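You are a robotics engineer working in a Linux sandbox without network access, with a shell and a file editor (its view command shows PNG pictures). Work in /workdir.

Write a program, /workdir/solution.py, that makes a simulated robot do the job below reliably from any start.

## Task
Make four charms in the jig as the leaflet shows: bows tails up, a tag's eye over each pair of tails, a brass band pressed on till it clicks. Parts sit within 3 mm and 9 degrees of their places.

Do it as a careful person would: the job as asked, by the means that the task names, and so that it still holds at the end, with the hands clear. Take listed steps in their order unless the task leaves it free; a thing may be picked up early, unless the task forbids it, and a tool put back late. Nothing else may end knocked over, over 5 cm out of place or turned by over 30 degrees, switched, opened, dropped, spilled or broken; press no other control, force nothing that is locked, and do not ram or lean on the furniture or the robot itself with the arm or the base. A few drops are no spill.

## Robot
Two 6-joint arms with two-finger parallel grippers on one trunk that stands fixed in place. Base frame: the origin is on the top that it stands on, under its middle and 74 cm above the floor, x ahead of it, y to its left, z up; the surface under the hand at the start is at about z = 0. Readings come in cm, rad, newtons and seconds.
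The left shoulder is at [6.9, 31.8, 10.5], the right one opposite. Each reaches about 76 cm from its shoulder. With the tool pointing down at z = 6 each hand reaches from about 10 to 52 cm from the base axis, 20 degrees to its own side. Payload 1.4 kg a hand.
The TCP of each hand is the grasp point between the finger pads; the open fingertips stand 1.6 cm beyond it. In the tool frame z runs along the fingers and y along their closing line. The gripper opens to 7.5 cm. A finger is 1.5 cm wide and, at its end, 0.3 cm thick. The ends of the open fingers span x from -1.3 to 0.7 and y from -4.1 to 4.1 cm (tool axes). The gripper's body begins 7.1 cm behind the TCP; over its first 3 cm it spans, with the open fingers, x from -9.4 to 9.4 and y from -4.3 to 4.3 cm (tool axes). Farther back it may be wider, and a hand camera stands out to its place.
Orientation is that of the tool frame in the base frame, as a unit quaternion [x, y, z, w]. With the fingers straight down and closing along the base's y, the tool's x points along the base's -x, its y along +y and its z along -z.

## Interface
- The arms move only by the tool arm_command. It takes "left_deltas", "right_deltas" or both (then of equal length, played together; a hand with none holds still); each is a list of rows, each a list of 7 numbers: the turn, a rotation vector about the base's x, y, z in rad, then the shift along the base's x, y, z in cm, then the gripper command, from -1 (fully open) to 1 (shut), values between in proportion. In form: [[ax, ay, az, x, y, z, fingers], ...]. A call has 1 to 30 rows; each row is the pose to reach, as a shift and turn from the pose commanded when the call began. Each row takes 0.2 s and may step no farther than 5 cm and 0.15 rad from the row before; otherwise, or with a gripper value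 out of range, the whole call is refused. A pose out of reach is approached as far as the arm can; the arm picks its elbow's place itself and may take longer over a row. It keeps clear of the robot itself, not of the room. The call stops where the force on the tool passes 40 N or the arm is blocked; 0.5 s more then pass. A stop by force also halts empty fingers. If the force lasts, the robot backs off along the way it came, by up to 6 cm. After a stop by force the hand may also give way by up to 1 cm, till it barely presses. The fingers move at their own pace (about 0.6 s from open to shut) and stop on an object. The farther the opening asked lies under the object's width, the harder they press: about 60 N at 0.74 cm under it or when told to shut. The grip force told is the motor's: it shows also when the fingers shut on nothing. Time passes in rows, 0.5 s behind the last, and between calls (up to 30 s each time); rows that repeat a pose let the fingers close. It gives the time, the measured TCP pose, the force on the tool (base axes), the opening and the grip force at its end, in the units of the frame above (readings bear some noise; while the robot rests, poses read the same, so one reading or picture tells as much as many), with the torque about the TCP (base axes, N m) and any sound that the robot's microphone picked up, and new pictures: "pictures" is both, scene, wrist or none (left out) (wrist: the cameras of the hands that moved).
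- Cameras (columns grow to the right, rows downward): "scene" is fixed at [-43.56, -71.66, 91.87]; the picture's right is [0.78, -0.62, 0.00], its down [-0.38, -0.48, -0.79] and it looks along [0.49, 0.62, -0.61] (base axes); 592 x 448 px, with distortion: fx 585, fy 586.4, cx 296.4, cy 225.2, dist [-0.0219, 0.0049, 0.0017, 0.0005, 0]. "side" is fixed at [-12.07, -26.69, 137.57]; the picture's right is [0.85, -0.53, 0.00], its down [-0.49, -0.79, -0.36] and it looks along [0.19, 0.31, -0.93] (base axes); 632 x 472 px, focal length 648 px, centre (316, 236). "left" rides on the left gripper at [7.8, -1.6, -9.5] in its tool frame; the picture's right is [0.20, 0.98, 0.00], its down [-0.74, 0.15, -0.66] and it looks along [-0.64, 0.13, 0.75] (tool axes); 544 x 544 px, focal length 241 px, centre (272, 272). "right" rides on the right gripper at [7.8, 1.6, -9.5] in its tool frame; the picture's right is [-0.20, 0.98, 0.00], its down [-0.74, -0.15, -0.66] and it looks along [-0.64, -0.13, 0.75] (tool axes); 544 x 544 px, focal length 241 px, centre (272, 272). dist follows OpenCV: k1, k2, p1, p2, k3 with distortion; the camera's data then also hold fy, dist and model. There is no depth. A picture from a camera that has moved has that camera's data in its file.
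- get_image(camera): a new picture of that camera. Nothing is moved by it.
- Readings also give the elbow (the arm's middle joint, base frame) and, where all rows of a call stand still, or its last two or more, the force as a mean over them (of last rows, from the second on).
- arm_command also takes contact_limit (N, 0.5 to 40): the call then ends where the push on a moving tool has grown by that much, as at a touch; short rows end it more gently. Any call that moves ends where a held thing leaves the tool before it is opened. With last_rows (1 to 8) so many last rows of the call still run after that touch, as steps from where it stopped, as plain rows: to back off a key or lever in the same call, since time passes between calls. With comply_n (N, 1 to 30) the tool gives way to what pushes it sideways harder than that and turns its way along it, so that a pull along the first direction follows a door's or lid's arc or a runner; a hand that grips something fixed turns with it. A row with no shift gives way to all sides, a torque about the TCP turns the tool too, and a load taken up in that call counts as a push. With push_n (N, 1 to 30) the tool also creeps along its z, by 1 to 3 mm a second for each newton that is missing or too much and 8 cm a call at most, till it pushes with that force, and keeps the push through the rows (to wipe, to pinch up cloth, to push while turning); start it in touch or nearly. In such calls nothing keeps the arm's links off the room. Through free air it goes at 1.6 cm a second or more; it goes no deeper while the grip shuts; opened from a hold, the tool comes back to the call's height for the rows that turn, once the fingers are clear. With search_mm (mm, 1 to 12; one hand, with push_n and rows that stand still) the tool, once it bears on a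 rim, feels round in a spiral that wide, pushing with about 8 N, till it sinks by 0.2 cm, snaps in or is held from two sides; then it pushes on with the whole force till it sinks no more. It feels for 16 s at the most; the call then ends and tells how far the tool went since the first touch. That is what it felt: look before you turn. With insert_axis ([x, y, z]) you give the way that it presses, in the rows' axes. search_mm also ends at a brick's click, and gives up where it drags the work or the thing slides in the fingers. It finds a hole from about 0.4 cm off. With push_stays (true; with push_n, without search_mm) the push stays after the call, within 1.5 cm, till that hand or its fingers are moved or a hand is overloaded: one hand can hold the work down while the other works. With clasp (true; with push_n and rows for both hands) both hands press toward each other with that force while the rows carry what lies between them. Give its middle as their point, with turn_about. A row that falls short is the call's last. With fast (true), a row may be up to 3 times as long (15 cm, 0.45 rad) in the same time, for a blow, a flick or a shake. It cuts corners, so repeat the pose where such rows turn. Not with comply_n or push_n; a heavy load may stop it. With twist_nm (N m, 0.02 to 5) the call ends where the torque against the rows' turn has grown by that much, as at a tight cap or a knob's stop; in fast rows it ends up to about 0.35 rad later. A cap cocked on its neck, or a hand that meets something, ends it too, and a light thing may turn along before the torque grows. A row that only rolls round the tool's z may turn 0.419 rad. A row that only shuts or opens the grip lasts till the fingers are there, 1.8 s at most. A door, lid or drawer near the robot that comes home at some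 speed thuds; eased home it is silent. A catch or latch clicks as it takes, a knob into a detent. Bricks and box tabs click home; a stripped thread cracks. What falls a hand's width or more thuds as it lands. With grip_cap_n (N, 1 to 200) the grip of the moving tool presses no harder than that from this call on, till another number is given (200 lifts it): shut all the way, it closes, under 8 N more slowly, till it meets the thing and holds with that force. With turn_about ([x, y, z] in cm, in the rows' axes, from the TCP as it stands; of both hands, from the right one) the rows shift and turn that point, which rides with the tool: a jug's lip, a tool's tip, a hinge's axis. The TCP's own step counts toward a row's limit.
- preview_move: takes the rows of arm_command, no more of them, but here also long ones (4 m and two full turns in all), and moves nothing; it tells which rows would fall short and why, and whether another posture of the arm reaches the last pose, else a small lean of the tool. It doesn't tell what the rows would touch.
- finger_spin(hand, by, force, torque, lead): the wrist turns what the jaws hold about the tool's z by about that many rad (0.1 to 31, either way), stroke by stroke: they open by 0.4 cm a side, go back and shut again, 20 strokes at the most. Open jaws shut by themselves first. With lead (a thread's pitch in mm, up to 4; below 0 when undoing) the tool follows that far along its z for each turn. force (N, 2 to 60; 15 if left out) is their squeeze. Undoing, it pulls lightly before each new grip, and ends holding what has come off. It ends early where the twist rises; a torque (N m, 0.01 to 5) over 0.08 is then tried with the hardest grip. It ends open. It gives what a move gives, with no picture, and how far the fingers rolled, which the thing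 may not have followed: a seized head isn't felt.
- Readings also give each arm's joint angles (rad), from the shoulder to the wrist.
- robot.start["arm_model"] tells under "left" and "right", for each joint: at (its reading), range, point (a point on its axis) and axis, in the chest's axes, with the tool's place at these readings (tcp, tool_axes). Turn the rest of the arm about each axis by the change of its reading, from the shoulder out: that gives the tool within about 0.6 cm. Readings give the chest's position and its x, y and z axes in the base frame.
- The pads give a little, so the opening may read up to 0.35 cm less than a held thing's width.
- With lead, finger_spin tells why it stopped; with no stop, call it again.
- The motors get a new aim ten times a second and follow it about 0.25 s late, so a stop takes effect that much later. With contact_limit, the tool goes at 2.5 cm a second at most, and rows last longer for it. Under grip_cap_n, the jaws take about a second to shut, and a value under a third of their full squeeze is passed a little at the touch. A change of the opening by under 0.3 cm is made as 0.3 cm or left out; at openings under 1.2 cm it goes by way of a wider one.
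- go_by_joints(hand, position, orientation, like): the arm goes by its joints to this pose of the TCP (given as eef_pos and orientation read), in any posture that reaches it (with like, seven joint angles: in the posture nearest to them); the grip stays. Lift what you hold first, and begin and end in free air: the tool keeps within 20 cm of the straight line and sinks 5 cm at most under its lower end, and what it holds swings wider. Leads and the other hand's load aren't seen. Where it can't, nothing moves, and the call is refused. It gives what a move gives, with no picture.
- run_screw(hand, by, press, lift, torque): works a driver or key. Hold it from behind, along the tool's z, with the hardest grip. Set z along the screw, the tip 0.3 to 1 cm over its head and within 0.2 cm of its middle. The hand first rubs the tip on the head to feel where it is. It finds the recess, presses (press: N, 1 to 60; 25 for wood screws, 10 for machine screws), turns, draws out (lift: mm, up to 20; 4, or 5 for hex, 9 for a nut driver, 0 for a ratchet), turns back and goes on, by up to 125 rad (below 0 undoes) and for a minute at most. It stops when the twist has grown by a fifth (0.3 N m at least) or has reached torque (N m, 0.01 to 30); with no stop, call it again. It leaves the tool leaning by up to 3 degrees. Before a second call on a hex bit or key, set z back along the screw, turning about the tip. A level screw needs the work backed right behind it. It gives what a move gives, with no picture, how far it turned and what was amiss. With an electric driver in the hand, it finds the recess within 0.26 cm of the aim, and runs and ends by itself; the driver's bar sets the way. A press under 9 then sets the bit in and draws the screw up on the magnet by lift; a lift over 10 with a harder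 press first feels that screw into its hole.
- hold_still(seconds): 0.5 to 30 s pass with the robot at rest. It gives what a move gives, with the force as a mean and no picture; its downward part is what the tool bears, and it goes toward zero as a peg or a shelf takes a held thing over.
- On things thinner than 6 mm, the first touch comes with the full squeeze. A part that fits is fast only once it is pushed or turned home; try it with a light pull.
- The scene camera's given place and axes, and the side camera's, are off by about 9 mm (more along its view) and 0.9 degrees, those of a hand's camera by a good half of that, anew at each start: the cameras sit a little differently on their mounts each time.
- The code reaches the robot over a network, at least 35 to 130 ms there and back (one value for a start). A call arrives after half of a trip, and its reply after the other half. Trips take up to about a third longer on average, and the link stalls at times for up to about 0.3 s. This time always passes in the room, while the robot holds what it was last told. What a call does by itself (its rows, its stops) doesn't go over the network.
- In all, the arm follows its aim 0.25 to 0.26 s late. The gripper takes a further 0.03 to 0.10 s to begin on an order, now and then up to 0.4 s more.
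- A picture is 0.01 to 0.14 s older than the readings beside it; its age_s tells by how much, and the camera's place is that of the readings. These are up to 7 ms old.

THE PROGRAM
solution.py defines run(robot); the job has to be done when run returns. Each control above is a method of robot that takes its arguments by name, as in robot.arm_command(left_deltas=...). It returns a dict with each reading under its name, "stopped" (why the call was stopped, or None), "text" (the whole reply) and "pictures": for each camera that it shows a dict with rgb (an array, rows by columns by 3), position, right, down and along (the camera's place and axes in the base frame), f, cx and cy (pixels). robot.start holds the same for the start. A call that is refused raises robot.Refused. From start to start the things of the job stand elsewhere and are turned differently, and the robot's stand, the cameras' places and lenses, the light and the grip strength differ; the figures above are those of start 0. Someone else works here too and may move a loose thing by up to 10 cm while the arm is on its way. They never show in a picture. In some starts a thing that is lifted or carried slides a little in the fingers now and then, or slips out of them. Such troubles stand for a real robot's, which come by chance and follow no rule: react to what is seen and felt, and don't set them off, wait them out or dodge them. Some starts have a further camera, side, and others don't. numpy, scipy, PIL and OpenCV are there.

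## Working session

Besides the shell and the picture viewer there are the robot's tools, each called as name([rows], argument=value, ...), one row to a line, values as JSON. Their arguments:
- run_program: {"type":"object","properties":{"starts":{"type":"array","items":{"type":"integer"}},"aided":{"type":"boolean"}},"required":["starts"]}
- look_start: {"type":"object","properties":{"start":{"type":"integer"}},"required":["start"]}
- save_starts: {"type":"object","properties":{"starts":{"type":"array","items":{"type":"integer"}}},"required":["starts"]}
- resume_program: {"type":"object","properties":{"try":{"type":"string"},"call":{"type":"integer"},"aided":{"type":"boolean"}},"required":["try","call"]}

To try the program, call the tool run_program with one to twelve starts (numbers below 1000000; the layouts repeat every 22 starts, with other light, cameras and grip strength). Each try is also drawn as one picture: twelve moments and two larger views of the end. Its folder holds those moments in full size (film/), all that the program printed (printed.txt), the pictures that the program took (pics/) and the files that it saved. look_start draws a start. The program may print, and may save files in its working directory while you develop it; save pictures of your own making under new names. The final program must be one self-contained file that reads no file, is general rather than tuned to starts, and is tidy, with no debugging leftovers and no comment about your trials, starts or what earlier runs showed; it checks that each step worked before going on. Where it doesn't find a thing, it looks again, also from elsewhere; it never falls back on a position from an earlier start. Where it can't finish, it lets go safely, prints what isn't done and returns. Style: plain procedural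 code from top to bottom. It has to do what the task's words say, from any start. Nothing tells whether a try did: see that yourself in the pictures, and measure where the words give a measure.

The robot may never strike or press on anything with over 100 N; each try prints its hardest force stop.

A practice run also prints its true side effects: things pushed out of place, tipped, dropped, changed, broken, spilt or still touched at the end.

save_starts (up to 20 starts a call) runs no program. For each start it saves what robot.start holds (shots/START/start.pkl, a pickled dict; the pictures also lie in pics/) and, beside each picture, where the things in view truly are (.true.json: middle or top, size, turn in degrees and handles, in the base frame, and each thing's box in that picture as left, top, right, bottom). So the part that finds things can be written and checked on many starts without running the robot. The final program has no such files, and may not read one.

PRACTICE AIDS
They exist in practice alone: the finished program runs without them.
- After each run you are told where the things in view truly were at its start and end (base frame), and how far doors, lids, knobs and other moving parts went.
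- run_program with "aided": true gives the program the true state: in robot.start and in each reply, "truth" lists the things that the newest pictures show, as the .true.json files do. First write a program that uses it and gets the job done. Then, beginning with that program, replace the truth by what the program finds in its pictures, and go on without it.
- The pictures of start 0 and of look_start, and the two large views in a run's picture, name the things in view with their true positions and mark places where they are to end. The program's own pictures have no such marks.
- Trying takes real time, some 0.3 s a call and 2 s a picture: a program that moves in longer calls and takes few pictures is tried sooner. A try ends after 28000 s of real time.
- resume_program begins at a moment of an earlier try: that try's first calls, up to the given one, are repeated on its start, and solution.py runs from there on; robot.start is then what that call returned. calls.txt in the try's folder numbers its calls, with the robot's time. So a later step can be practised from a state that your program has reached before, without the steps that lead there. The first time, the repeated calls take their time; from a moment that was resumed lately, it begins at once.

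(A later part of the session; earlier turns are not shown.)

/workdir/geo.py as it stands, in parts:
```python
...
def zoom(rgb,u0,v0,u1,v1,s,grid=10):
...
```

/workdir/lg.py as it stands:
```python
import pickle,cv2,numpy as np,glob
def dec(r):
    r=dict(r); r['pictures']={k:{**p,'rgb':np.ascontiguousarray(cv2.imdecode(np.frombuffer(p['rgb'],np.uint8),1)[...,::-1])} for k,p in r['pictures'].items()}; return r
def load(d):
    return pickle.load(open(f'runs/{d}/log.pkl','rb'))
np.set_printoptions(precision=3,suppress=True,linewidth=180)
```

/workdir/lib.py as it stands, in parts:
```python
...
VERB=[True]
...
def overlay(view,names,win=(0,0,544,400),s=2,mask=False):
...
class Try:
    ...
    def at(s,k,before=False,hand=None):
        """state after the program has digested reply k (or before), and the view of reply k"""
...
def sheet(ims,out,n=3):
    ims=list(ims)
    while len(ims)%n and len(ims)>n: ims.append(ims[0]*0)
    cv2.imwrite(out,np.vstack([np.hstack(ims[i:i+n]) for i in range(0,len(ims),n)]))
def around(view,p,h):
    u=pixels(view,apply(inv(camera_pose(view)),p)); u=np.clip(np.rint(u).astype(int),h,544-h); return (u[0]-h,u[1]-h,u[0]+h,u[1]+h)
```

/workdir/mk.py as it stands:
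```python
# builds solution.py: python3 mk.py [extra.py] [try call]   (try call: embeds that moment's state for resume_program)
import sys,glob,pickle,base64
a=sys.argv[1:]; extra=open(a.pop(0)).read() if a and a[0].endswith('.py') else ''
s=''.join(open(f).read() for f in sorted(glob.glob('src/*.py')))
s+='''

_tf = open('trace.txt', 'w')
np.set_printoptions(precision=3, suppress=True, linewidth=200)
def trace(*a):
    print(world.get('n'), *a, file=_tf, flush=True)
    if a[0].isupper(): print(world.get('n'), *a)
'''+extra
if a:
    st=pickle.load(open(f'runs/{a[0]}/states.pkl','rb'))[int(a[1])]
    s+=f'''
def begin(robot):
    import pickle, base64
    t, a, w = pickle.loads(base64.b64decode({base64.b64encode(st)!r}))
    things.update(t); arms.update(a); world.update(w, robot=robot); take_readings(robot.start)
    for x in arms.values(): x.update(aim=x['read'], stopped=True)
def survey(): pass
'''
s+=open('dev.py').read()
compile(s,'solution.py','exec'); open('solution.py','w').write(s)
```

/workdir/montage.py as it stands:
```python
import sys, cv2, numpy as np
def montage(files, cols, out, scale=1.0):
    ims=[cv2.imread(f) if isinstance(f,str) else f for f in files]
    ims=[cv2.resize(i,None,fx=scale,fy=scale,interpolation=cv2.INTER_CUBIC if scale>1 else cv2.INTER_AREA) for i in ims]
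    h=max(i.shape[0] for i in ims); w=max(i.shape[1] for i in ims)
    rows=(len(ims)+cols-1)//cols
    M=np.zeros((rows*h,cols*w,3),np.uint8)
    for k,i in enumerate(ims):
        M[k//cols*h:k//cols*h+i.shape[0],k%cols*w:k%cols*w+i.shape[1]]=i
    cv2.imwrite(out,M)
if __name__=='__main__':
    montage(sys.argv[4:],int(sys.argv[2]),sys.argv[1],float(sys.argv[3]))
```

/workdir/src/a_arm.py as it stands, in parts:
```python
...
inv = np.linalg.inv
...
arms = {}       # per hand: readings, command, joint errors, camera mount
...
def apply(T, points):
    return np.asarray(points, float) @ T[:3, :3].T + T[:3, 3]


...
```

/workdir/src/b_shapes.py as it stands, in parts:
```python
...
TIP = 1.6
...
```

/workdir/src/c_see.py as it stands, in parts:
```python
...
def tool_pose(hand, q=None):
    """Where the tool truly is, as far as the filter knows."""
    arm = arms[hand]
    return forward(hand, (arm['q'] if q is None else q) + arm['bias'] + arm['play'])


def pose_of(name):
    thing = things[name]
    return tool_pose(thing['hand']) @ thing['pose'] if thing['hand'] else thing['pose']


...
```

View /workdir/v/a.png

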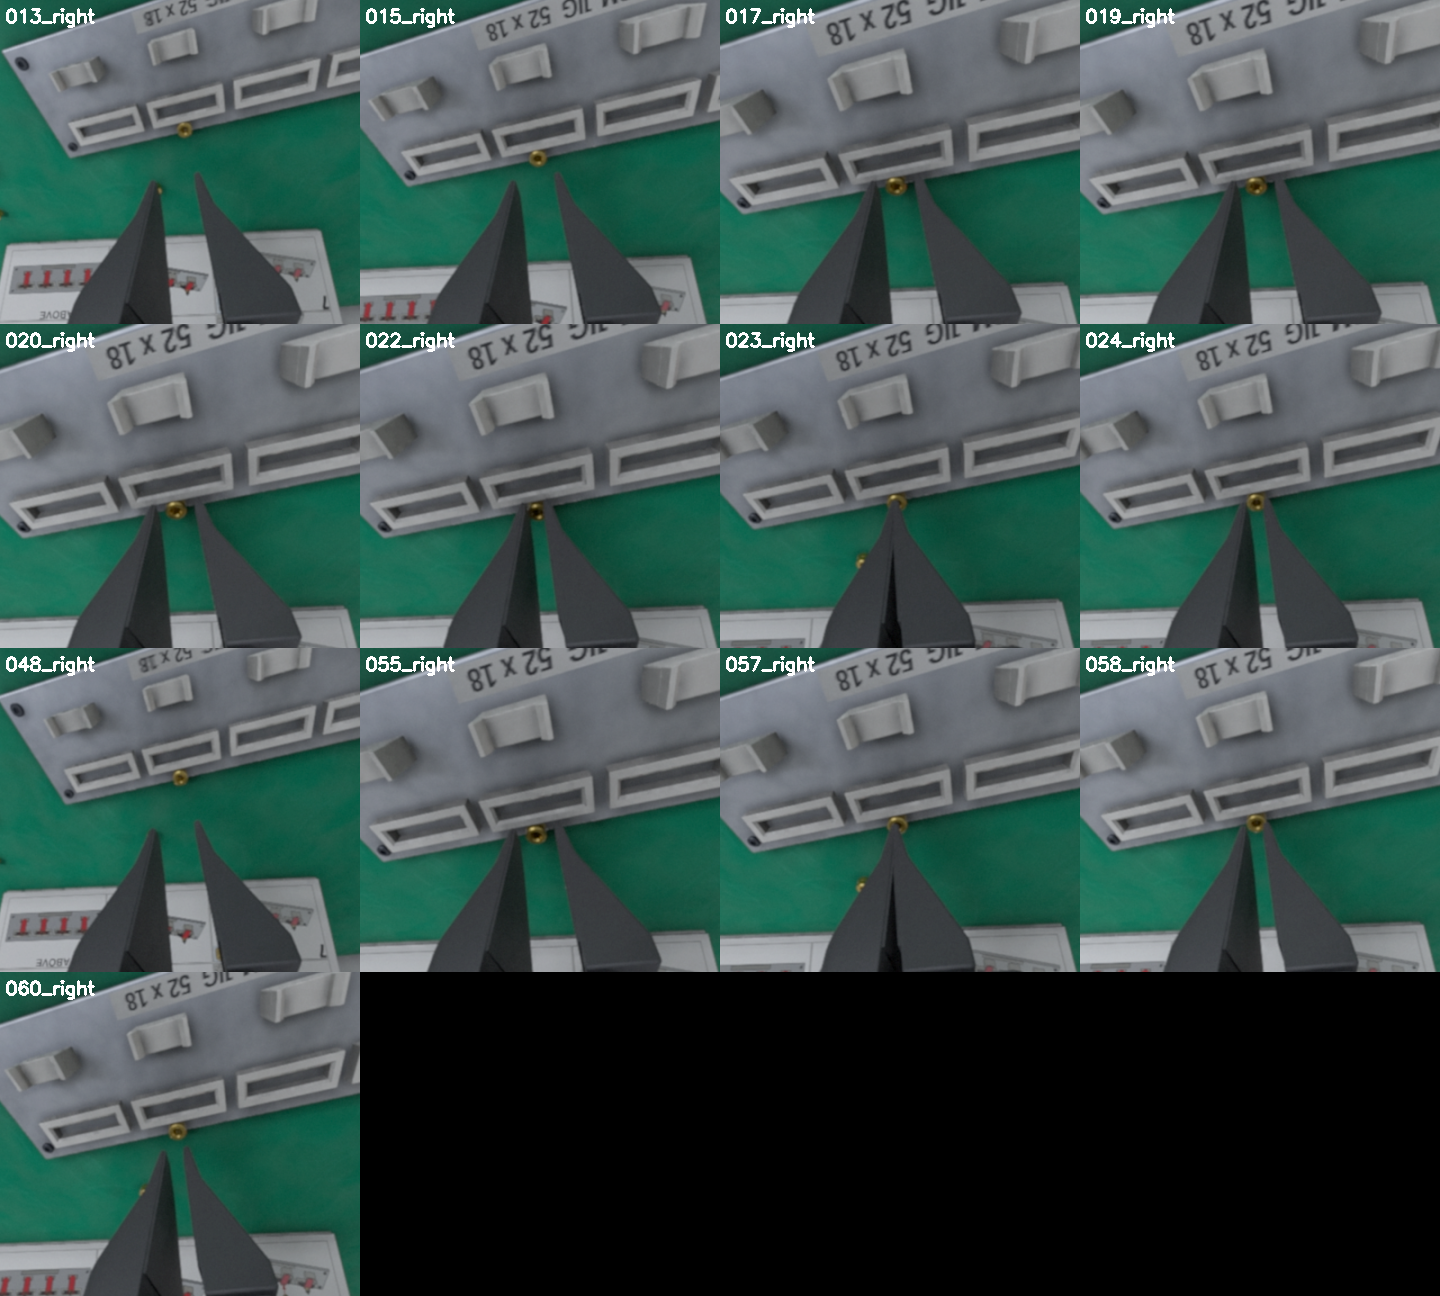

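View /workdir/v/b.png

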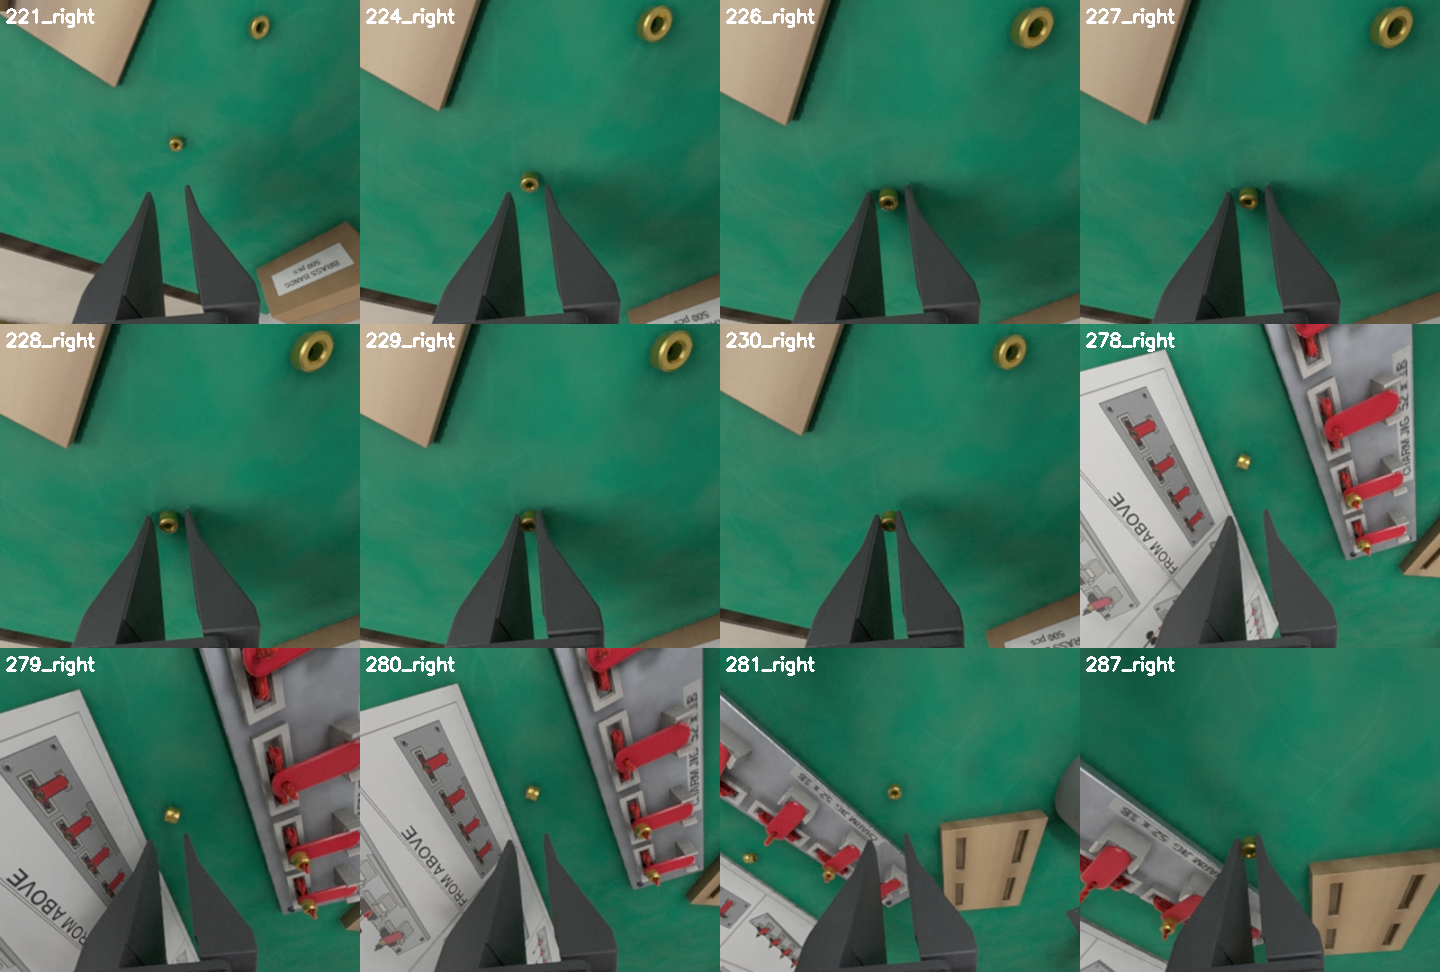

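```bash
cd /workdir
cat > x_first.py <<'EOF'

ORDER = ORDER[:1]
EOF
python3 mk.py x_first.py && echo ok
```

```text
ok
```

run_program(starts=[170], aided=true)

```text
start 170: the program ran to its end; ended at 75 s after 44 calls; force stops 0; side effects: none; picture: runs/038_start170/film.png
truly, at the start (base frame, cm): stiff-tailed bow middle [12.4, 19.6, 2.8], turned -127.0 degrees; blank tag middle [19.1, -39.7, 2.0], turned -7.0 degrees; stiff-tailed bow middle [8.1, 13.8, 2.8], turned -127.0 degrees; blank tag middle [18.6, -44.1, 2.0], turned -7.0 degrees; stiff-tailed bow middle [17.5, 15.7, 2.8], turned -127.0 degrees; blank tag middle [18.0, -48.4, 2.0], turned -7.0 degrees; stiff-tailed bow middle [13.2, 10.0, 2.8], turned -127.0 degrees; blank tag middle [17.5, -52.8, 2.0], turned -7.0 degrees; brass crimp band middle [28.6, -18.8, 1.3], turned -165.0 degrees; brass crimp band middle [33.8, -42.8, 0.5], turned 34.0 degrees; brass crimp band middle [34.6, -50.5, 0.5], turned -27.0 degrees; brass crimp band middle [34.7, -23.3, 0.5], turned 178.0 degrees; leaflet middle [52.2, -26.8, 13.3], turned -99.0 degrees; red cord cone middle [63.6, 27.0, 8.4], turned -90.0 degrees; tag rest middle [21.3, -46.6, 0.9], turned -97.0 degrees; bow holder middle [12.8, 14.8, 0.8], turned -127.0 degrees
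truly, at the end (base frame, cm): stiff-tailed bow middle [12.4, 19.6, 2.8], turned -127.0 degrees; blank tag middle [19.1, -39.7, 2.0], turned -7.0 degrees; stiff-tailed bow middle [8.1, 13.8, 2.8], turned -127.0 degrees; blank tag middle [18.6, -44.1, 2.0], turned -7.0 degrees; stiff-tailed bow middle [26.9, -5.2, 2.8], turned -90.0 degrees; blank tag middle [18.0, -48.4, 2.0], turned -7.0 degrees; stiff-tailed bow middle [13.2, 10.0, 2.8], turned -127.0 degrees; blank tag middle [17.5, -52.8, 2.0], turned -7.0 degrees; brass crimp band middle [34.9, -15.6, 0.5], turned -141.0 degrees; brass crimp band middle [33.8, -42.8, 0.5], turned 34.0 degrees; brass crimp band middle [34.6, -50.5, 0.5], turned -27.0 degrees; brass crimp band middle [34.7, -23.3, 0.5], turned 178.0 degrees; tag rest middle [21.3, -46.6, 0.9], turned -97.0 degrees; bow holder middle [12.8, 14.8, 0.8], turned -127.0 degrees; red cord cone middle [63.6, 27.0, 8.4], turned -90.0 degrees
17 RELAY band 13
calls 45 real 230 cpu 13
```

```bash
cd /workdir && python3 final.py >/dev/null; awk '$1>=9 && $1<=18' runs/038_start170/trace.txt | grep -v "align \(jig\|holder\|rest\|leaflet\)" | cut -c1-170 | tail -22; cat > g55.py <<'EOF'
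from lib import *
VERB[0]=False
T=Try('038_start170'); ims=[]
for k in (13,14,15,16):
    v=T.at(k,before=(k>=15)); n='band 13'
    J=inv(pose_of('jig')); tp=J@tool_pose('right'); 
    print(k,'gap',arms['right']['gap'],'band in jig',(J@pose_of(n))[:3,3].round(2),'tip',apply(tp,(0,0,TIP)).round(2),'x',tp[:3,0].round(2),'z',tp[:3,2].round(2),'band in tool',apply(inv(tool_pose('right'))@pose_of(n),(0,0,.7)).round(2))
    ims.append(overlay(v,[n],around(v,apply(pose_of(n),(0,0,.5)),45),4))
for k in (19,20,22,23):
    im=cv2.imread(glob_[0]) if 0 else cv2.imread(f'runs/037_start170/pics/{k:03d}_right.png')[...,::-1]
    w=around(v,apply(tool_pose('right'),(0,0,1.2)),45); ims.append(zoom(np.clip(255*(im/255)**.8,0,255).astype(np.uint8),*w,4,0))
sheet(ims,'v/a.png',4)
EOF
python3 g55.py | cut -c1-220
```

```text
9 travel right [ 12.902 -48.964  15.968] 1
10 parts brass [(array([ 28.6, -18.5,   0.8]), 5), (array([ 34.4, -23.1,   0. ]), 5), (array([ 34.1, -42.1,   0. ]), 4), (array([ 35.1, -49.7,   0. ]), 4)]
10 plan band 13 None right 2.1603359620235074 [ 0.  0. -1.] [ 35. -15.   0.]
10 travel right [ 28.892 -18.514  10.5  ] 1
11 align band 13 39 0.85 0.3 [-0.    -0.001 -0.    -0.148 -0.033  0.003] [0.004 0.005 0.06  0.015 0.01  0.028]
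12 align band 13 37 0.78 1.5 [-0.001 -0.002  0.001  0.021 -0.007  0.019] [0.004 0.004 0.06  0.015 0.009 0.024]
12 miss [-0.214  0.036 -0.129] [-2.6 -0.9 -0.2] ['jig', 'band 13']
12 bore band 13 0.48575163
13 align band 13 37 0.78 0.7 [-0.001 -0.002 -0.     0.002 -0.012  0.011] [0.004 0.004 0.06  0.014 0.008 0.021]
13 miss [-0.087  0.071 -0.005] [-0.6  0.8  0.6] ['jig', 'band 13']
14 align band 13 37 0.73 2.6 [-0.    -0.002 -0.001 -0.021 -0.023 -0.001] [0.004 0.004 0.06  0.015 0.008 0.019]
14 miss [-0.094  0.007 -0.144] [0.1 0.9 0.9] ['jig', 'band 13']
15 closed band 13 1.06 [-0.004 -0.002 -0.002 -0.051 -0.031 -0.196]
17 RELAY band 13
17 travel right [ 35.29  -14.922  10.5  ] 1
13 gap 2.2 band in jig [ 3.66 -3.77  0.81] tip [ 3.87 -3.71  3.01] x [-1.    0.03 -0.  ] z [ 0. -0. -1.] band in tool [ 0.22 -0.07  3.09]
14 gap 2.2 band in jig [ 3.65 -3.78  0.81] tip [ 3.85 -3.78  1.07] x [-1.    0.03 -0.  ] z [ 0. -0. -1.] band in tool [ 0.21 -0.01  1.16]
15 gap 1.06 band in jig [ 3.65 -3.78  0.81] tip [ 3.83 -3.77  1.04] x [-1.    0.03  0.  ] z [-0.   -0.01 -1.  ] band in tool [ 0.18 -0.01  1.13]
16 gap 1.06 band in jig [ 3.58 -3.76  2.97] tip [ 3.83 -3.77  3.17] x [-1.    0.03  0.  ] z [-0. -0. -1.] band in tool [ 0.25 -0.    1.1 ]
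```

View /workdir/v/a.png

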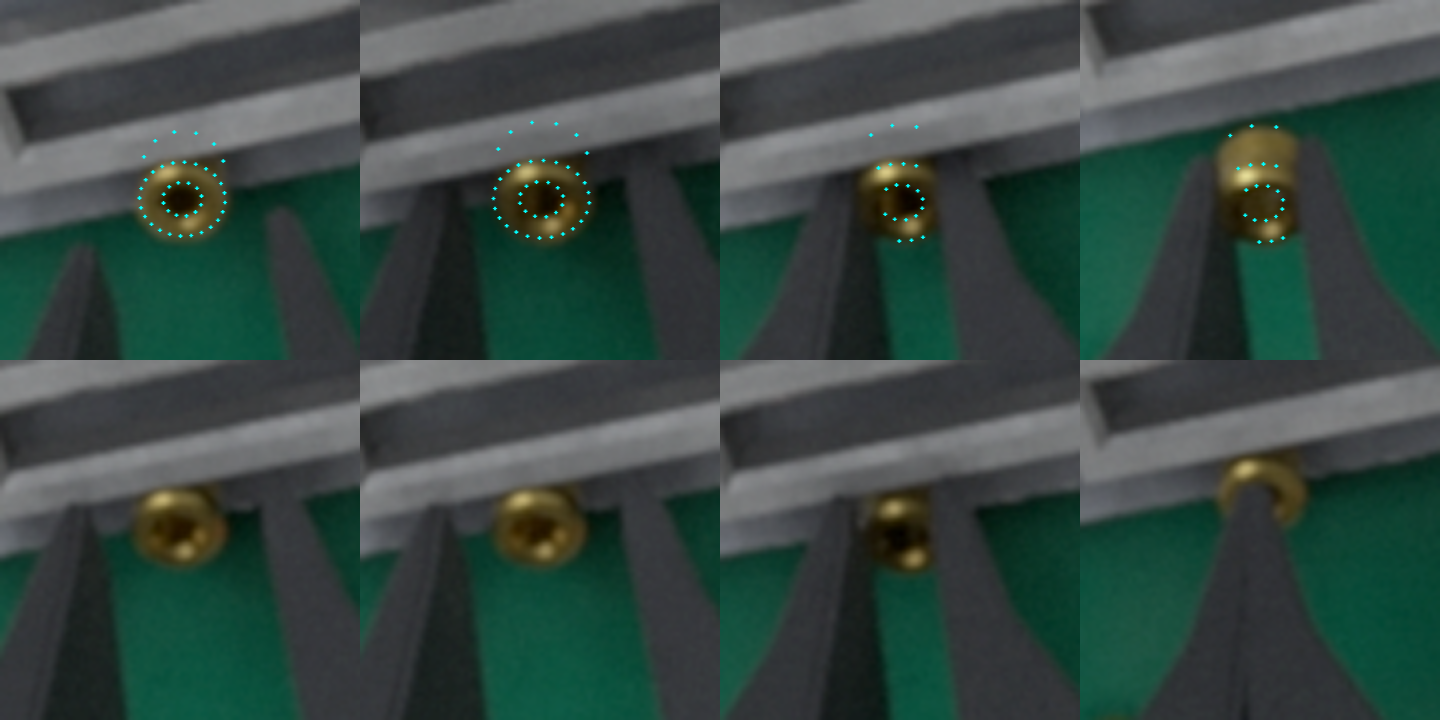

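```bash
cd /workdir && cmp solution.py old/solution_037_final.py && echo identical
```

```text
identical
```

run_program(starts=[182,183,184,185,186,187,188,189,190,191,192,193])

```text
start 182: the program ran to its end; ended at 357 s after 274 calls; force stops 0; side effects: none; picture: runs/039_start182/film.png
truly, at the start (base frame, cm): stiff-tailed bow middle [19.3, 14.3, 2.8], turned -77.0 degrees; blank tag middle [16.8, -39.2, 2.0], turned -20.0 degrees; stiff-tailed bow middle [20.8, 7.3, 2.8], turned -77.0 degrees; blank tag middle [15.4, -43.4, 2.0], turned -20.0 degrees; stiff-tailed bow middle [25.5, 15.7, 2.8], turned -77.0 degrees; blank tag middle [13.9, -47.5, 2.0], turned -20.0 degrees; stiff-tailed bow middle [27.1, 8.7, 2.8], turned -77.0 degrees; blank tag middle [12.4, -51.6, 2.0], turned -20.0 degrees; brass crimp band middle [17.8, -64.0, 0.5], turned 11.0 degrees; brass crimp band middle [39.2, -43.9, 0.5], turned -9.0 degrees; brass crimp band middle [33.2, -16.5, 0.5], turned -9.0 degrees; brass crimp band middle [33.2, -19.7, 0.5], turned 120.0 degrees; leaflet middle [57.1, -14.0, 13.3], turned -96.0 degrees; red cord cone middle [63.6, 27.0, 8.4], turned -90.0 degrees; bow holder middle [23.2, 11.5, 0.8], turned -77.0 degrees; tag rest middle [17.4, -46.4, 0.9], turned -110.0 degrees
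truly, at the end (base frame, cm): stiff-tailed bow middle [26.9, -18.4, 2.8], turned -90.0 degrees; blank tag middle [25.1, -24.9, 2.8], turned -1.0 degrees; stiff-tailed bow middle [26.9, -5.0, 2.8], turned -90.0 degrees; blank tag middle [25.1, -5.1, 2.8], turned 0.0 degrees; stiff-tailed bow middle [26.9, -24.9, 2.8], turned -90.0 degrees; blank tag middle [25.0, -11.7, 2.8], turned -1.0 degrees; stiff-tailed bow middle [26.9, -11.7, 2.8], turned -90.0 degrees; blank tag middle [25.1, -18.3, 2.8], turned -1.0 degrees; brass crimp band middle [26.9, -24.9, 3.5], turned 100.0 degrees; brass crimp band middle [26.9, -18.4, 3.5], turned 37.0 degrees; brass crimp band middle [26.9, -5.0, 3.5], turned -23.0 degrees; brass crimp band middle [26.9, -11.7, 3.5], turned 125.0 degrees; tag rest middle [17.4, -46.4, 0.9], turned -110.0 degrees; bow holder middle [23.2, 11.5, 0.8], turned -77.0 degrees; red cord cone middle [63.6, 27.0, 8.4], turned -90.0 degrees

start 183: the program ran to its end; ended at 374 s after 286 calls; force stops 0; side effects: none; picture: runs/039_start183/film.png
truly, at the start (base frame, cm): stiff-tailed bow middle [24.2, 30.9, 2.8], turned -123.0 degrees; blank tag middle [25.4, -29.9, 2.0], turned -23.0 degrees; stiff-tailed bow middle [20.3, 24.8, 2.8], turned -123.0 degrees; blank tag middle [23.7, -34.0, 2.0], turned -23.0 degrees; stiff-tailed bow middle [29.6, 27.4, 2.8], turned -123.0 degrees; blank tag middle [21.9, -38.0, 2.0], turned -23.0 degrees; stiff-tailed bow middle [25.7, 21.3, 2.8], turned -123.0 degrees; blank tag middle [20.2, -42.1, 2.0], turned -23.0 degrees; brass crimp band middle [32.6, -16.9, 0.5], turned 128.0 degrees; brass crimp band middle [9.0, -0.6, 0.5], turned 5.0 degrees; brass crimp band middle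 [27.1, -22.9, 0.5], turned -92.0 degrees; brass crimp band middle [41.4, -49.4, 0.5], turned 38.0 degrees; leaflet middle [49.9, -9.9, 13.3], turned -94.0 degrees; bow holder middle [25.0, 26.1, 0.8], turned -123.0 degrees; tag rest middle [25.6, -37.2, 0.9], turned -113.0 degrees; red cord cone middle [63.6, 37.0, 8.4], turned -90.0 degrees
truly, at the end (base frame, cm): stiff-tailed bow middle [26.9, -8.2, 2.8], turned -90.0 degrees; blank tag middle [25.0, -8.3, 2.8], turned 0.0 degrees; stiff-tailed bow middle [26.9, -14.8, 2.8], turned -90.0 degrees; blank tag middle [25.0, 4.9, 2.8], turned 0.0 degrees; stiff-tailed bow middle [26.9, -1.6, 2.8], turned -90.0 degrees; blank tag middle [25.0, -14.9, 2.8], turned 0.0 degrees; stiff-tailed bow middle [26.9, 5.0, 2.8], turned -90.0 degrees; blank tag middle [25.1, -1.7, 2.8], turned 0.0 degrees; brass crimp band middle [26.9, -1.6, 3.5], turned 115.0 degrees; brass crimp band middle [26.9, 5.0, 3.5], turned -109.0 degrees; brass crimp band middle [26.9, -8.2, 3.5], turned 82.0 degrees; tag rest middle [25.6, -37.2, 0.9], turned -113.0 degrees; bow holder middle [25.0, 26.1, 0.8], turned -123.0 degrees; red cord cone middle [63.6, 37.0, 8.4], turned -90.0 degrees

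start 184: the program ran to its end; ended at 380 s after 278 calls; force stops 0; side effects: none; picture: runs/039_start184/film.png
truly, at the start (base frame, cm): stiff-tailed bow middle [26.9, 47.4, 2.8], turned -116.0 degrees; blank tag middle [12.3, -5.7, 2.0], turned 3.0 degrees; stiff-tailed bow middle [23.8, 40.9, 2.8], turned -116.0 degrees; blank tag middle [12.6, -10.1, 2.0], turned 3.0 degrees; stiff-tailed bow middle [32.7, 44.7, 2.8], turned -116.0 degrees; blank tag middle [12.8, -14.5, 2.0], turned 3.0 degrees; stiff-tailed bow middle [29.6, 38.2, 2.8], turned -116.0 degrees; blank tag middle [13.0, -18.9, 2.0], turned 3.0 degrees; brass crimp band middle [35.7, 5.5, 0.5], turned 36.0 degrees; brass crimp band middle [35.3, 23.6, 0.5], turned -177.0 degrees; brass crimp band middle [33.2, -2.2, 0.5], turned -171.0 degrees; brass crimp band middle [36.0, -18.5, 0.5], turned 76.0 degrees; bow holder middle [28.2, 42.8, 0.8], turned -116.0 degrees; box of crimp bands middle [63.6, -29.0, 4.0], turned -96.0 degrees; leaflet middle [56.3, 7.4, 13.3], turned -104.0 degrees; tag rest middle [15.7, -12.1, 0.9], turned -87.0 degrees
truly, at the end (base frame, cm): stiff-tailed bow middle [26.9, 5.2, 2.8], turned -90.0 degrees; blank tag middle [25.0, 24.8, 2.8], turned 0.0 degrees; stiff-tailed bow middle [26.9, 11.7, 2.8], turned -90.0 degrees; blank tag middle [25.0, 18.3, 2.8], turned 0.0 degrees; stiff-tailed bow middle [26.9, 18.3, 2.8], turned -90.0 degrees; blank tag middle [25.0, 11.7, 2.8], turned 0.0 degrees; stiff-tailed bow middle [26.9, 24.9, 2.8], turned -90.0 degrees; blank tag middle [25.1, 5.1, 2.8], turned 0.0 degrees; brass crimp band middle [26.9, 18.3, 3.5], turned 56.0 degrees; brass crimp band middle [26.9, 24.9, 3.5], turned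 -171.0 degrees; brass crimp band middle [26.9, 11.7, 3.5], turned -96.0 degrees; brass crimp band middle [26.9, 5.2, 3.5], turned 70.0 degrees; bow holder middle [28.2, 42.8, 0.8], turned -116.0 degrees; tag rest middle [15.7, -12.1, 0.9], turned -87.0 degrees; dish middle [27.1, -86.0, 1.3], turned 0.0 degrees

start 185: the program ran to its end; ended at 386 s after 277 calls; force stops 0; side effects: none; picture: runs/039_start185/film.png
truly, at the start (base frame, cm): stiff-tailed bow middle [18.4, 44.8, 2.8], turned -56.0 degrees; blank tag middle [12.6, -8.6, 2.0], turned 3.0 degrees; stiff-tailed bow middle [22.4, 38.8, 2.8], turned -56.0 degrees; blank tag middle [12.8, -13.0, 2.0], turned 3.0 degrees; stiff-tailed bow middle [23.7, 48.3, 2.8], turned -56.0 degrees; blank tag middle [13.1, -17.4, 2.0], turned 3.0 degrees; stiff-tailed bow middle [27.7, 42.4, 2.8], turned -56.0 degrees; blank tag middle [13.3, -21.8, 2.0], turned 3.0 degrees; brass crimp band middle [5.1, -14.2, 0.5], turned 91.0 degrees; brass crimp band middle [11.8, 16.1, 0.5], turned 12.0 degrees; brass crimp band middle [29.4, 16.6, 0.5], turned -149.0 degrees; brass crimp band middle [36.5, -23.0, 0.5], turned 30.0 degrees; bow holder middle [23.0, 43.6, 0.8], turned -56.0 degrees; box of crimp bands middle [58.6, -29.0, 4.0], turned -96.0 degrees; leaflet middle [44.1, 2.7, 13.3], turned -97.0 degrees; tag rest middle [16.0, -15.0, 0.9], turned -87.0 degrees
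truly, at the end (base frame, cm): stiff-tailed bow middle [21.9, 5.1, 2.8], turned -90.0 degrees; blank tag middle [20.0, 24.9, 2.8], turned 0.0 degrees; stiff-tailed bow middle [21.9, 18.3, 2.8], turned -90.0 degrees; blank tag middle [20.1, 18.3, 2.8], turned 0.0 degrees; stiff-tailed bow middle [21.9, 11.7, 2.8], turned -90.0 degrees; blank tag middle [20.0, 11.7, 2.8], turned 0.0 degrees; stiff-tailed bow middle [21.9, 24.9, 2.8], turned -90.0 degrees; blank tag middle [20.0, 5.1, 2.8], turned 0.0 degrees; brass crimp band middle [21.9, 5.1, 3.5], turned 78.0 degrees; brass crimp band middle [21.9, 11.7, 3.5], turned 26.0 degrees; brass crimp band middle [21.9, 24.9, 3.5], turned -110.0 degrees; brass crimp band middle [21.9, 18.3, 3.5], turned 9.0 degrees; bow holder middle [23.0, 43.6, 0.8], turned -56.0 degrees; tag rest middle [16.0, -15.0, 0.9], turned -87.0 degrees; dish middle [22.1, -86.0, 1.3], turned 0.0 degrees

start 186: the program ran to its end; ended at 378 s after 270 calls; force stops 0; side effects: none; picture: runs/039_start186/film.png
truly, at the start (base frame, cm): stiff-tailed bow middle [7.6, 59.5, 2.8], turned -68.0 degrees; blank tag middle [10.4, 1.4, 2.0], turned 2.0 degrees; stiff-tailed bow middle [10.3, 52.8, 2.8], turned -68.0 degrees; blank tag middle [10.5, -3.0, 2.0], turned 2.0 degrees; stiff-tailed bow middle [13.5, 61.9, 2.8], turned -68.0 degrees; blank tag middle [10.7, -7.4, 2.0], turned 2.0 degrees; stiff-tailed bow middle [16.2, 55.2, 2.8], turned -68.0 degrees; blank tag middle [10.8, -11.8, 2.0], turned 2.0 degrees; brass crimp band middle [26.5, -18.7, 0.5], turned 49.0 degrees; brass crimp band middle [28.6, 4.3, 0.5], turned 0.0 degrees; brass crimp band middle [22.2, 7.7, 0.5], turned -84.0 degrees; brass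 crimp band middle [18.8, -20.6, 0.5], turned -126.0 degrees; leaflet middle [45.3, 18.9, 13.3], turned -86.0 degrees; box of crimp bands middle [53.6, -19.0, 4.0], turned -96.0 degrees; bow holder middle [11.9, 57.3, 0.8], turned -68.0 degrees; tag rest middle [13.6, -5.1, 0.9], turned -88.0 degrees
truly, at the end (base frame, cm): stiff-tailed bow middle [16.9, 15.2, 2.8], turned -90.0 degrees; blank tag middle [15.0, 34.9, 2.8], turned 0.0 degrees; stiff-tailed bow middle [16.9, 21.7, 2.8], turned -90.0 degrees; blank tag middle [15.1, 28.3, 2.8], turned 0.0 degrees; stiff-tailed bow middle [16.9, 28.3, 2.8], turned -90.0 degrees; blank tag middle [15.1, 21.7, 2.8], turned 1.0 degrees; stiff-tailed bow middle [16.9, 34.9, 2.8], turned -90.0 degrees; blank tag middle [15.1, 15.1, 2.8], turned 2.0 degrees; brass crimp band middle [16.9, 21.7, 3.5], turned 126.0 degrees; brass crimp band middle [16.9, 34.9, 3.5], turned 14.0 degrees; brass crimp band middle [16.9, 28.3, 3.5], turned 5.0 degrees; brass crimp band middle [16.9, 15.2, 3.5], turned 173.0 degrees; bow holder middle [11.9, 57.3, 0.8], turned -68.0 degrees; dish middle [17.1, -76.0, 1.3], turned 0.0 degrees; tape measure middle [3.6, -77.2, 0.9], turned -90.0 degrees

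start 187: the program ran to its end; ended at 390 s after 297 calls; force stops 0; side effects: none; picture: runs/039_start187/film.png
truly, at the start (base frame, cm): stiff-tailed bow middle [12.8, 8.8, 2.8], turned -61.0 degrees; blank tag middle [29.9, -38.0, 2.0], turned 1.0 degrees; stiff-tailed bow middle [16.3, 2.6, 2.8], turned -61.0 degrees; blank tag middle [30.0, -42.4, 2.0], turned 1.0 degrees; stiff-tailed bow middle [18.4, 12.0, 2.8], turned -61.0 degrees; blank tag middle [30.1, -46.8, 2.0], turned 1.0 degrees; stiff-tailed bow middle [21.9, 5.7, 2.8], turned -61.0 degrees; blank tag middle [30.3, -51.2, 2.0], turned 1.0 degrees; brass crimp band middle [36.2, -31.3, 0.5], turned 132.0 degrees; brass crimp band middle [14.2, -9.8, 0.5], turned 106.0 degrees; brass crimp band middle [33.3, -26.5, 0.5], turned 125.0 degrees; brass crimp band middle [28.9, -24.7, 1.3], turned 66.0 degrees; leaflet middle [51.7, -7.1, 13.3], turned -98.0 degrees; red cord cone middle [63.6, 27.0, 8.4], turned -90.0 degrees; tag rest middle [33.1, -44.5, 0.9], turned -89.0 degrees; bow holder middle [17.4, 7.3, 0.8], turned -61.0 degrees
truly, at the end (base frame, cm): stiff-tailed bow middle [26.9, -18.3, 2.8], turned -89.0 degrees; blank tag middle [25.0, -5.1, 2.8], turned -1.0 degrees; stiff-tailed bow middle [26.9, -11.7, 2.8], turned -90.0 degrees; blank tag middle [25.0, -11.7, 2.8], turned 0.0 degrees; stiff-tailed bow middle [26.9, -24.9, 2.8], turned -90.0 degrees; blank tag middle [25.1, -18.3, 2.8], turned 0.0 degrees; stiff-tailed bow middle [26.9, -5.1, 2.8], turned -90.0 degrees; blank tag middle [25.1, -24.9, 2.8], turned 0.0 degrees; brass crimp band middle [26.9, -18.3, 3.5], turned 171.0 degrees; brass crimp band middle [26.9, -24.9, 3.5], turned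 36.0 degrees; brass crimp band middle [26.9, -5.1, 3.5], turned 110.0 degrees; brass crimp band middle [26.9, -11.7, 3.5], turned 67.0 degrees; tag rest middle [33.1, -44.5, 0.9], turned -89.0 degrees; bow holder middle [17.4, 7.3, 0.8], turned -61.0 degrees; red cord cone middle [63.6, 27.0, 8.4], turned -90.0 degrees

start 188: the program ran to its end; ended at 400 s after 283 calls; force stops 0; side effects: none; picture: runs/039_start188/film.png
truly, at the start (base frame, cm): stiff-tailed bow middle [11.3, 13.4, 2.8], turned -91.0 degrees; blank tag middle [30.5, -37.6, 2.0], turned -13.0 degrees; stiff-tailed bow middle [11.2, 6.2, 2.8], turned -91.0 degrees; blank tag middle [29.5, -41.9, 2.0], turned -13.0 degrees; stiff-tailed bow middle [17.7, 13.3, 2.8], turned -91.0 degrees; blank tag middle [28.6, -46.2, 2.0], turned -13.0 degrees; stiff-tailed bow middle [17.6, 6.1, 2.8], turned -91.0 degrees; blank tag middle [27.6, -50.4, 2.0], turned -13.0 degrees; brass crimp band middle [36.2, -6.6, 0.5], turned 168.0 degrees; brass crimp band middle [21.2, -62.8, 0.5], turned 169.0 degrees; brass crimp band middle [25.0, -18.9, 1.3], turned -177.0 degrees; brass crimp band middle [2.0, -53.0, 0.5], turned -68.0 degrees; tag rest middle [32.0, -44.7, 0.9], turned -103.0 degrees; leaflet middle [54.8, -11.9, 13.3], turned -90.0 degrees; red cord cone middle [63.6, 27.0, 8.4], turned -90.0 degrees; bow holder middle [14.4, 9.7, 0.8], turned -91.0 degrees
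truly, at the end (base frame, cm): stiff-tailed bow middle [26.9, -24.9, 2.8], turned -90.0 degrees; blank tag middle [25.0, -5.1, 2.8], turned 0.0 degrees; stiff-tailed bow middle [26.9, -11.7, 2.8], turned -90.0 degrees; blank tag middle [25.0, -11.7, 2.8], turned -1.0 degrees; stiff-tailed bow middle [26.9, -18.4, 2.8], turned 90.0 degrees; blank tag middle [25.0, -18.3, 2.8], turned -2.0 degrees; stiff-tailed bow middle [26.9, -5.0, 2.8], turned -90.0 degrees; blank tag middle [25.0, -24.9, 2.8], turned 0.0 degrees; brass crimp band middle [26.9, -11.7, 3.5], turned 150.0 degrees; brass crimp band middle [26.9, -24.9, 3.5], turned -100.0 degrees; brass crimp band middle [26.9, -5.0, 3.5], turned 174.0 degrees; brass crimp band middle [26.9, -18.4, 3.5], turned 42.0 degrees; tag rest middle [32.0, -44.7, 0.9], turned -103.0 degrees; bow holder middle [14.4, 9.7, 0.8], turned -91.0 degrees; red cord cone middle [63.6, 27.0, 8.4], turned -90.0 degrees

start 189: the program ran to its end; ended at 415 s after 283 calls; force stops 0; side effects: none; picture: runs/039_start189/film.png
truly, at the start (base frame, cm): stiff-tailed bow middle [30.3, 56.3, 2.8], turned -123.0 degrees; blank tag middle [12.8, -4.4, 2.0], turned -4.0 degrees; stiff-tailed bow middle [26.4, 50.2, 2.8], turned -123.0 degrees; blank tag middle [12.5, -8.8, 2.0], turned -4.0 degrees; stiff-tailed bow middle [35.7, 52.8, 2.8], turned -123.0 degrees; blank tag middle [12.2, -13.2, 2.0], turned -4.0 degrees; stiff-tailed bow middle [31.8, 46.7, 2.8], turned -123.0 degrees; blank tag middle [11.9, -17.6, 2.0], turned -4.0 degrees; brass crimp band middle [42.0, -12.3, 0.5], turned 44.0 degrees; brass crimp band middle [24.5, 17.8, 1.3], turned -95.0 degrees; brass crimp band middle [41.2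, 20.8, 0.5], turned -4.0 degrees; brass crimp band middle [27.5, -0.7, 0.5], turned 139.0 degrees; bow holder middle [31.1, 51.5, 0.8], turned -123.0 degrees; box of crimp bands middle [63.6, -24.0, 4.0], turned -96.0 degrees; tag rest middle [15.3, -11.2, 0.9], turned -94.0 degrees; leaflet middle [55.4, 12.0, 13.3], turned -86.0 degrees
truly, at the end (base frame, cm): stiff-tailed bow middle [26.9, 10.2, 2.8], turned -90.0 degrees; blank tag middle [25.0, 23.2, 2.8], turned 0.0 degrees; stiff-tailed bow middle [26.9, 16.7, 2.8], turned -89.0 degrees; blank tag middle [25.0, 29.9, 2.8], turned 0.0 degrees; stiff-tailed bow middle [26.9, 23.3, 2.8], turned -90.0 degrees; blank tag middle [25.0, 16.6, 2.8], turned 0.0 degrees; stiff-tailed bow middle [26.9, 29.9, 2.8], turned -90.0 degrees; blank tag middle [25.0, 10.2, 2.8], turned 0.0 degrees; brass crimp band middle [26.9, 10.2, 3.5], turned 27.0 degrees; brass crimp band middle [26.9, 16.7, 3.5], turned -110.0 degrees; brass crimp band middle [26.9, 23.3, 3.5], turned 50.0 degrees; brass crimp band middle [26.9, 29.9, 3.5], turned -160.0 degrees; bow holder middle [31.0, 51.5, 0.8], turned -123.0 degrees; tape measure middle [13.6, -82.2, 0.9], turned -90.0 degrees; dish middle [27.1, -81.0, 1.3], turned 0.0 degrees; tag rest middle [15.3, -11.2, 0.9], turned -94.0 degrees

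start 190: the program ran to its end; ended at 440 s after 309 calls; force stops 1, the hardest at 40 N; side effects: none; picture: runs/039_start190/film.png
truly, at the start (base frame, cm): stiff-tailed bow middle [11.4, 51.9, 2.8], turned -108.0 degrees; blank tag middle [14.2, -5.1, 2.0], turned -20.0 degrees; stiff-tailed bow middle [9.2, 45.0, 2.8], turned -108.0 degrees; blank tag middle [12.7, -9.2, 2.0], turned -20.0 degrees; blank tag middle [11.2, -13.4, 2.0], turned -20.0 degrees; blank tag middle [9.7, -17.5, 2.0], turned -20.0 degrees; brass crimp band middle [15.7, -15.7, 1.3], turned 126.0 degrees; brass crimp band middle [32.6, 16.9, 0.5], turned -68.0 degrees; leaflet middle [49.0, 20.7, 13.3], turned -96.0 degrees; box of crimp bands middle [58.6, -24.0, 4.0], turned -96.0 degrees; tag rest middle [14.8, -12.3, 0.9], turned -110.0 degrees; bow holder middle [13.4, 47.5, 0.8], turned -108.0 degrees; red cord cone middle [58.6, 62.0, 8.4], turned -90.0 degrees
truly, at the end (base frame, cm): stiff-tailed bow middle [21.9, 10.2, 2.8], turned 90.0 degrees; blank tag middle [20.1, 29.9, 2.8], turned 0.0 degrees; stiff-tailed bow middle [21.9, 16.6, 2.8], turned 90.0 degrees; blank tag middle [20.0, 23.3, 2.8], turned 0.0 degrees; stiff-tailed bow middle [21.9, 23.3, 2.8], turned -90.0 degrees; blank tag middle [20.1, 16.7, 2.8], turned -1.0 degrees; stiff-tailed bow middle [21.9, 29.9, 2.8], turned -90.0 degrees; blank tag middle [20.0, 10.1, 2.8], turned 0.0 degrees; brass crimp band middle [21.9, 23.3, 3.5], turned -9.0 degrees; brass crimp band middle [21.9, 16.6, 3.5], turned 49.0 degrees; brass crimp band middle [21.9, 29.9, 3.5], turned -8.0 degrees; bow holder middle [13.4, 47.4, 0.8], turned -108.0 degrees; dish middle [22.1, -81.0, 1.3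], turned 0.0 degrees; tag rest middle [14.8, -12.3, 0.9], turned -110.0 degrees

start 191: the program ran to its end; ended at 380 s after 283 calls; force stops 0; side effects: none; picture: runs/039_start191/film.png
truly, at the start (base frame, cm): stiff-tailed bow middle [11.8, 19.1, 2.8], turned -127.0 degrees; blank tag middle [22.2, -27.4, 2.0], turned -1.0 degrees; stiff-tailed bow middle [7.4, 13.4, 2.8], turned -127.0 degrees; blank tag middle [22.1, -31.8, 2.0], turned -1.0 degrees; stiff-tailed bow middle [16.9, 15.2, 2.8], turned -127.0 degrees; blank tag middle [22.0, -36.2, 2.0], turned -1.0 degrees; stiff-tailed bow middle [12.5, 9.5, 2.8], turned -127.0 degrees; blank tag middle [21.9, -40.6, 2.0], turned -1.0 degrees; brass crimp band middle [32.7, -14.3, 0.5], turned 95.0 degrees; brass crimp band middle [40.7, -39.1, 0.5], turned 13.0 degrees; brass crimp band middle [38.4, -26.0, 0.5], turned -61.0 degrees; brass crimp band middle [34.5, 2.0, 0.5], turned -2.0 degrees; tag rest middle [25.1, -34.1, 0.9], turned -91.0 degrees; red cord cone middle [63.6, 37.0, 8.4], turned -90.0 degrees; leaflet middle [58.1, -8.5, 13.3], turned -91.0 degrees; box of crimp bands middle [63.6, -49.0, 4.0], turned -96.0 degrees
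truly, at the end (base frame, cm): stiff-tailed bow middle [26.9, -14.9, 2.8], turned 90.0 degrees; blank tag middle [25.0, -1.7, 2.8], turned 0.0 degrees; stiff-tailed bow middle [26.9, -8.3, 2.8], turned -90.0 degrees; blank tag middle [25.1, -14.9, 2.8], turned 0.0 degrees; stiff-tailed bow middle [26.9, 5.0, 2.8], turned -90.0 degrees; blank tag middle [25.1, -8.2, 2.8], turned 0.0 degrees; stiff-tailed bow middle [26.9, -1.6, 2.8], turned -90.0 degrees; blank tag middle [25.0, 4.9, 2.8], turned -1.0 degrees; brass crimp band middle [26.9, 5.0, 3.5], turned 52.0 degrees; brass crimp band middle [26.9, -1.6, 3.5], turned 41.0 degrees; brass crimp band middle [26.9, -8.3, 3.5], turned -47.0 degrees; brass crimp band middle [26.9, -14.9, 3.5], turned 13.0 degrees; tag rest middle [25.1, -34.1, 0.9], turned -91.0 degrees; bow holder middle [12.2, 14.3, 0.8], turned -127.0 degrees; red cord cone middle [63.6, 37.0, 8.4], turned -90.0 degrees

start 192: the program ran to its end; ended at 383 s after 274 calls; force stops 0; side effects: none; picture: runs/039_start192/film.png
truly, at the start (base frame, cm): stiff-tailed bow middle [12.4, 19.6, 2.8], turned -127.0 degrees; blank tag middle [19.1, -39.7, 2.0], turned -7.0 degrees; stiff-tailed bow middle [8.1, 13.8, 2.8], turned -127.0 degrees; blank tag middle [18.6, -44.1, 2.0], turned -7.0 degrees; stiff-tailed bow middle [17.5, 15.7, 2.8], turned -127.0 degrees; blank tag middle [18.0, -48.4, 2.0], turned -7.0 degrees; stiff-tailed bow middle [13.2, 10.0, 2.8], turned -127.0 degrees; blank tag middle [17.5, -52.8, 2.0], turned -7.0 degrees; brass crimp band middle [33.8, -42.8, 0.5], turned 34.0 degrees; brass crimp band middle [34.6, -50.5, 0.5], turned -27.0 degrees; brass crimp band middle [34.7, -23.3,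 0.5], turned 178.0 degrees; leaflet middle [52.2, -26.8, 13.3], turned -99.0 degrees; red cord cone middle [63.6, 27.0, 8.4], turned -90.0 degrees; tag rest middle [21.3, -46.6, 0.9], turned -97.0 degrees; bow holder middle [12.8, 14.8, 0.8], turned -127.0 degrees; box of crimp bands middle [63.6, -59.0, 4.0], turned -96.0 degrees
truly, at the end (base frame, cm): stiff-tailed bow middle [26.9, -24.9, 2.8], turned 90.0 degrees; blank tag middle [25.0, -18.2, 2.8], turned 0.0 degrees; stiff-tailed bow middle [26.9, -18.2, 2.8], turned -90.0 degrees; blank tag middle [25.0, -5.1, 2.8], turned 1.0 degrees; stiff-tailed bow middle [26.9, -5.1, 2.8], turned -90.0 degrees; blank tag middle [25.0, -11.7, 2.8], turned -1.0 degrees; stiff-tailed bow middle [26.9, -11.7, 2.8], turned -90.0 degrees; blank tag middle [25.1, -24.9, 2.8], turned 0.0 degrees; brass crimp band middle [26.9, -5.1, 3.5], turned -160.0 degrees; brass crimp band middle [26.9, -11.7, 3.5], turned 173.0 degrees; tag rest middle [21.3, -46.6, 0.9], turned -97.0 degrees; bow holder middle [12.8, 14.7, 0.8], turned -127.0 degrees; red cord cone middle [63.6, 27.0, 8.4], turned -90.0 degrees

start 193: the program ran to its end; ended at 454 s after 314 calls; force stops 0; side effects: none; picture: runs/039_start193/film.png
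truly, at the start (base frame, cm): stiff-tailed bow middle [15.8, 50.7, 2.8], turned -121.0 degrees; blank tag middle [23.6, -6.9, 2.0], turned 0.0 degrees; stiff-tailed bow middle [12.1, 44.6, 2.8], turned -121.0 degrees; blank tag middle [23.6, -11.3, 2.0], turned 0.0 degrees; stiff-tailed bow middle [21.3, 47.5, 2.8], turned -121.0 degrees; blank tag middle [23.6, -15.7, 2.0], turned 0.0 degrees; stiff-tailed bow middle [17.6, 41.3, 2.8], turned -121.0 degrees; blank tag middle [23.6, -20.1, 2.0], turned 0.0 degrees; brass crimp band middle [28.7, -0.7, 0.5], turned -35.0 degrees; brass crimp band middle [13.6, -21.0, 0.5], turned -34.0 degrees; brass crimp band middle [32.4, -8.4, 1.3], turned -92.0 degrees; brass crimp band middle [16.8, -11.1, 0.5], turned -162.0 degrees; bow holder middle [16.7, 46.0, 0.8], turned -121.0 degrees; tag rest middle [26.6, -13.5, 0.9], turned -90.0 degrees; box of crimp bands middle [63.6, -29.0, 4.0], turned -96.0 degrees; leaflet middle [49.6, 12.7, 13.3], turned -80.0 degrees
truly, at the end (base frame, cm): stiff-tailed bow middle [26.9, 5.2, 2.8], turned 90.0 degrees; blank tag middle [25.1, 24.9, 2.8], turned 0.0 degrees; stiff-tailed bow middle [26.9, 18.3, 2.8], turned 90.0 degrees; blank tag middle [25.1, 18.3, 2.8], turned 0.0 degrees; stiff-tailed bow middle [26.9, 11.7, 2.8], turned -90.0 degrees; blank tag middle [25.0, 5.1, 2.8], turned 1.0 degrees; stiff-tailed bow middle [26.9, 24.9, 2.8], turned -90.0 degrees; blank tag middle [25.0, 11.7, 2.8], turned -1.0 degrees; brass crimp band middle [26.9, 24.9, 3.5], turned 23.0 degrees; brass crimp band middle [26.9, 5.2, 3.5], turned -62.0 degrees; brass crimp band middle [26.9, 11.7, 3.5], turned -152.0 degrees; brass crimp band middle [26.9, 18.3, 3.5], turned -123.0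 degrees; bow holder middle [16.7, 46.0, 0.8], turned -121.0 degrees; tape measure middle [13.6, -87.2, 0.9], turned -90.0 degrees; tag rest middle [26.6, -13.5, 0.9], turned -90.0 degrees; dish middle [27.1, -86.0, 1.3], turned 0.0 degrees
```

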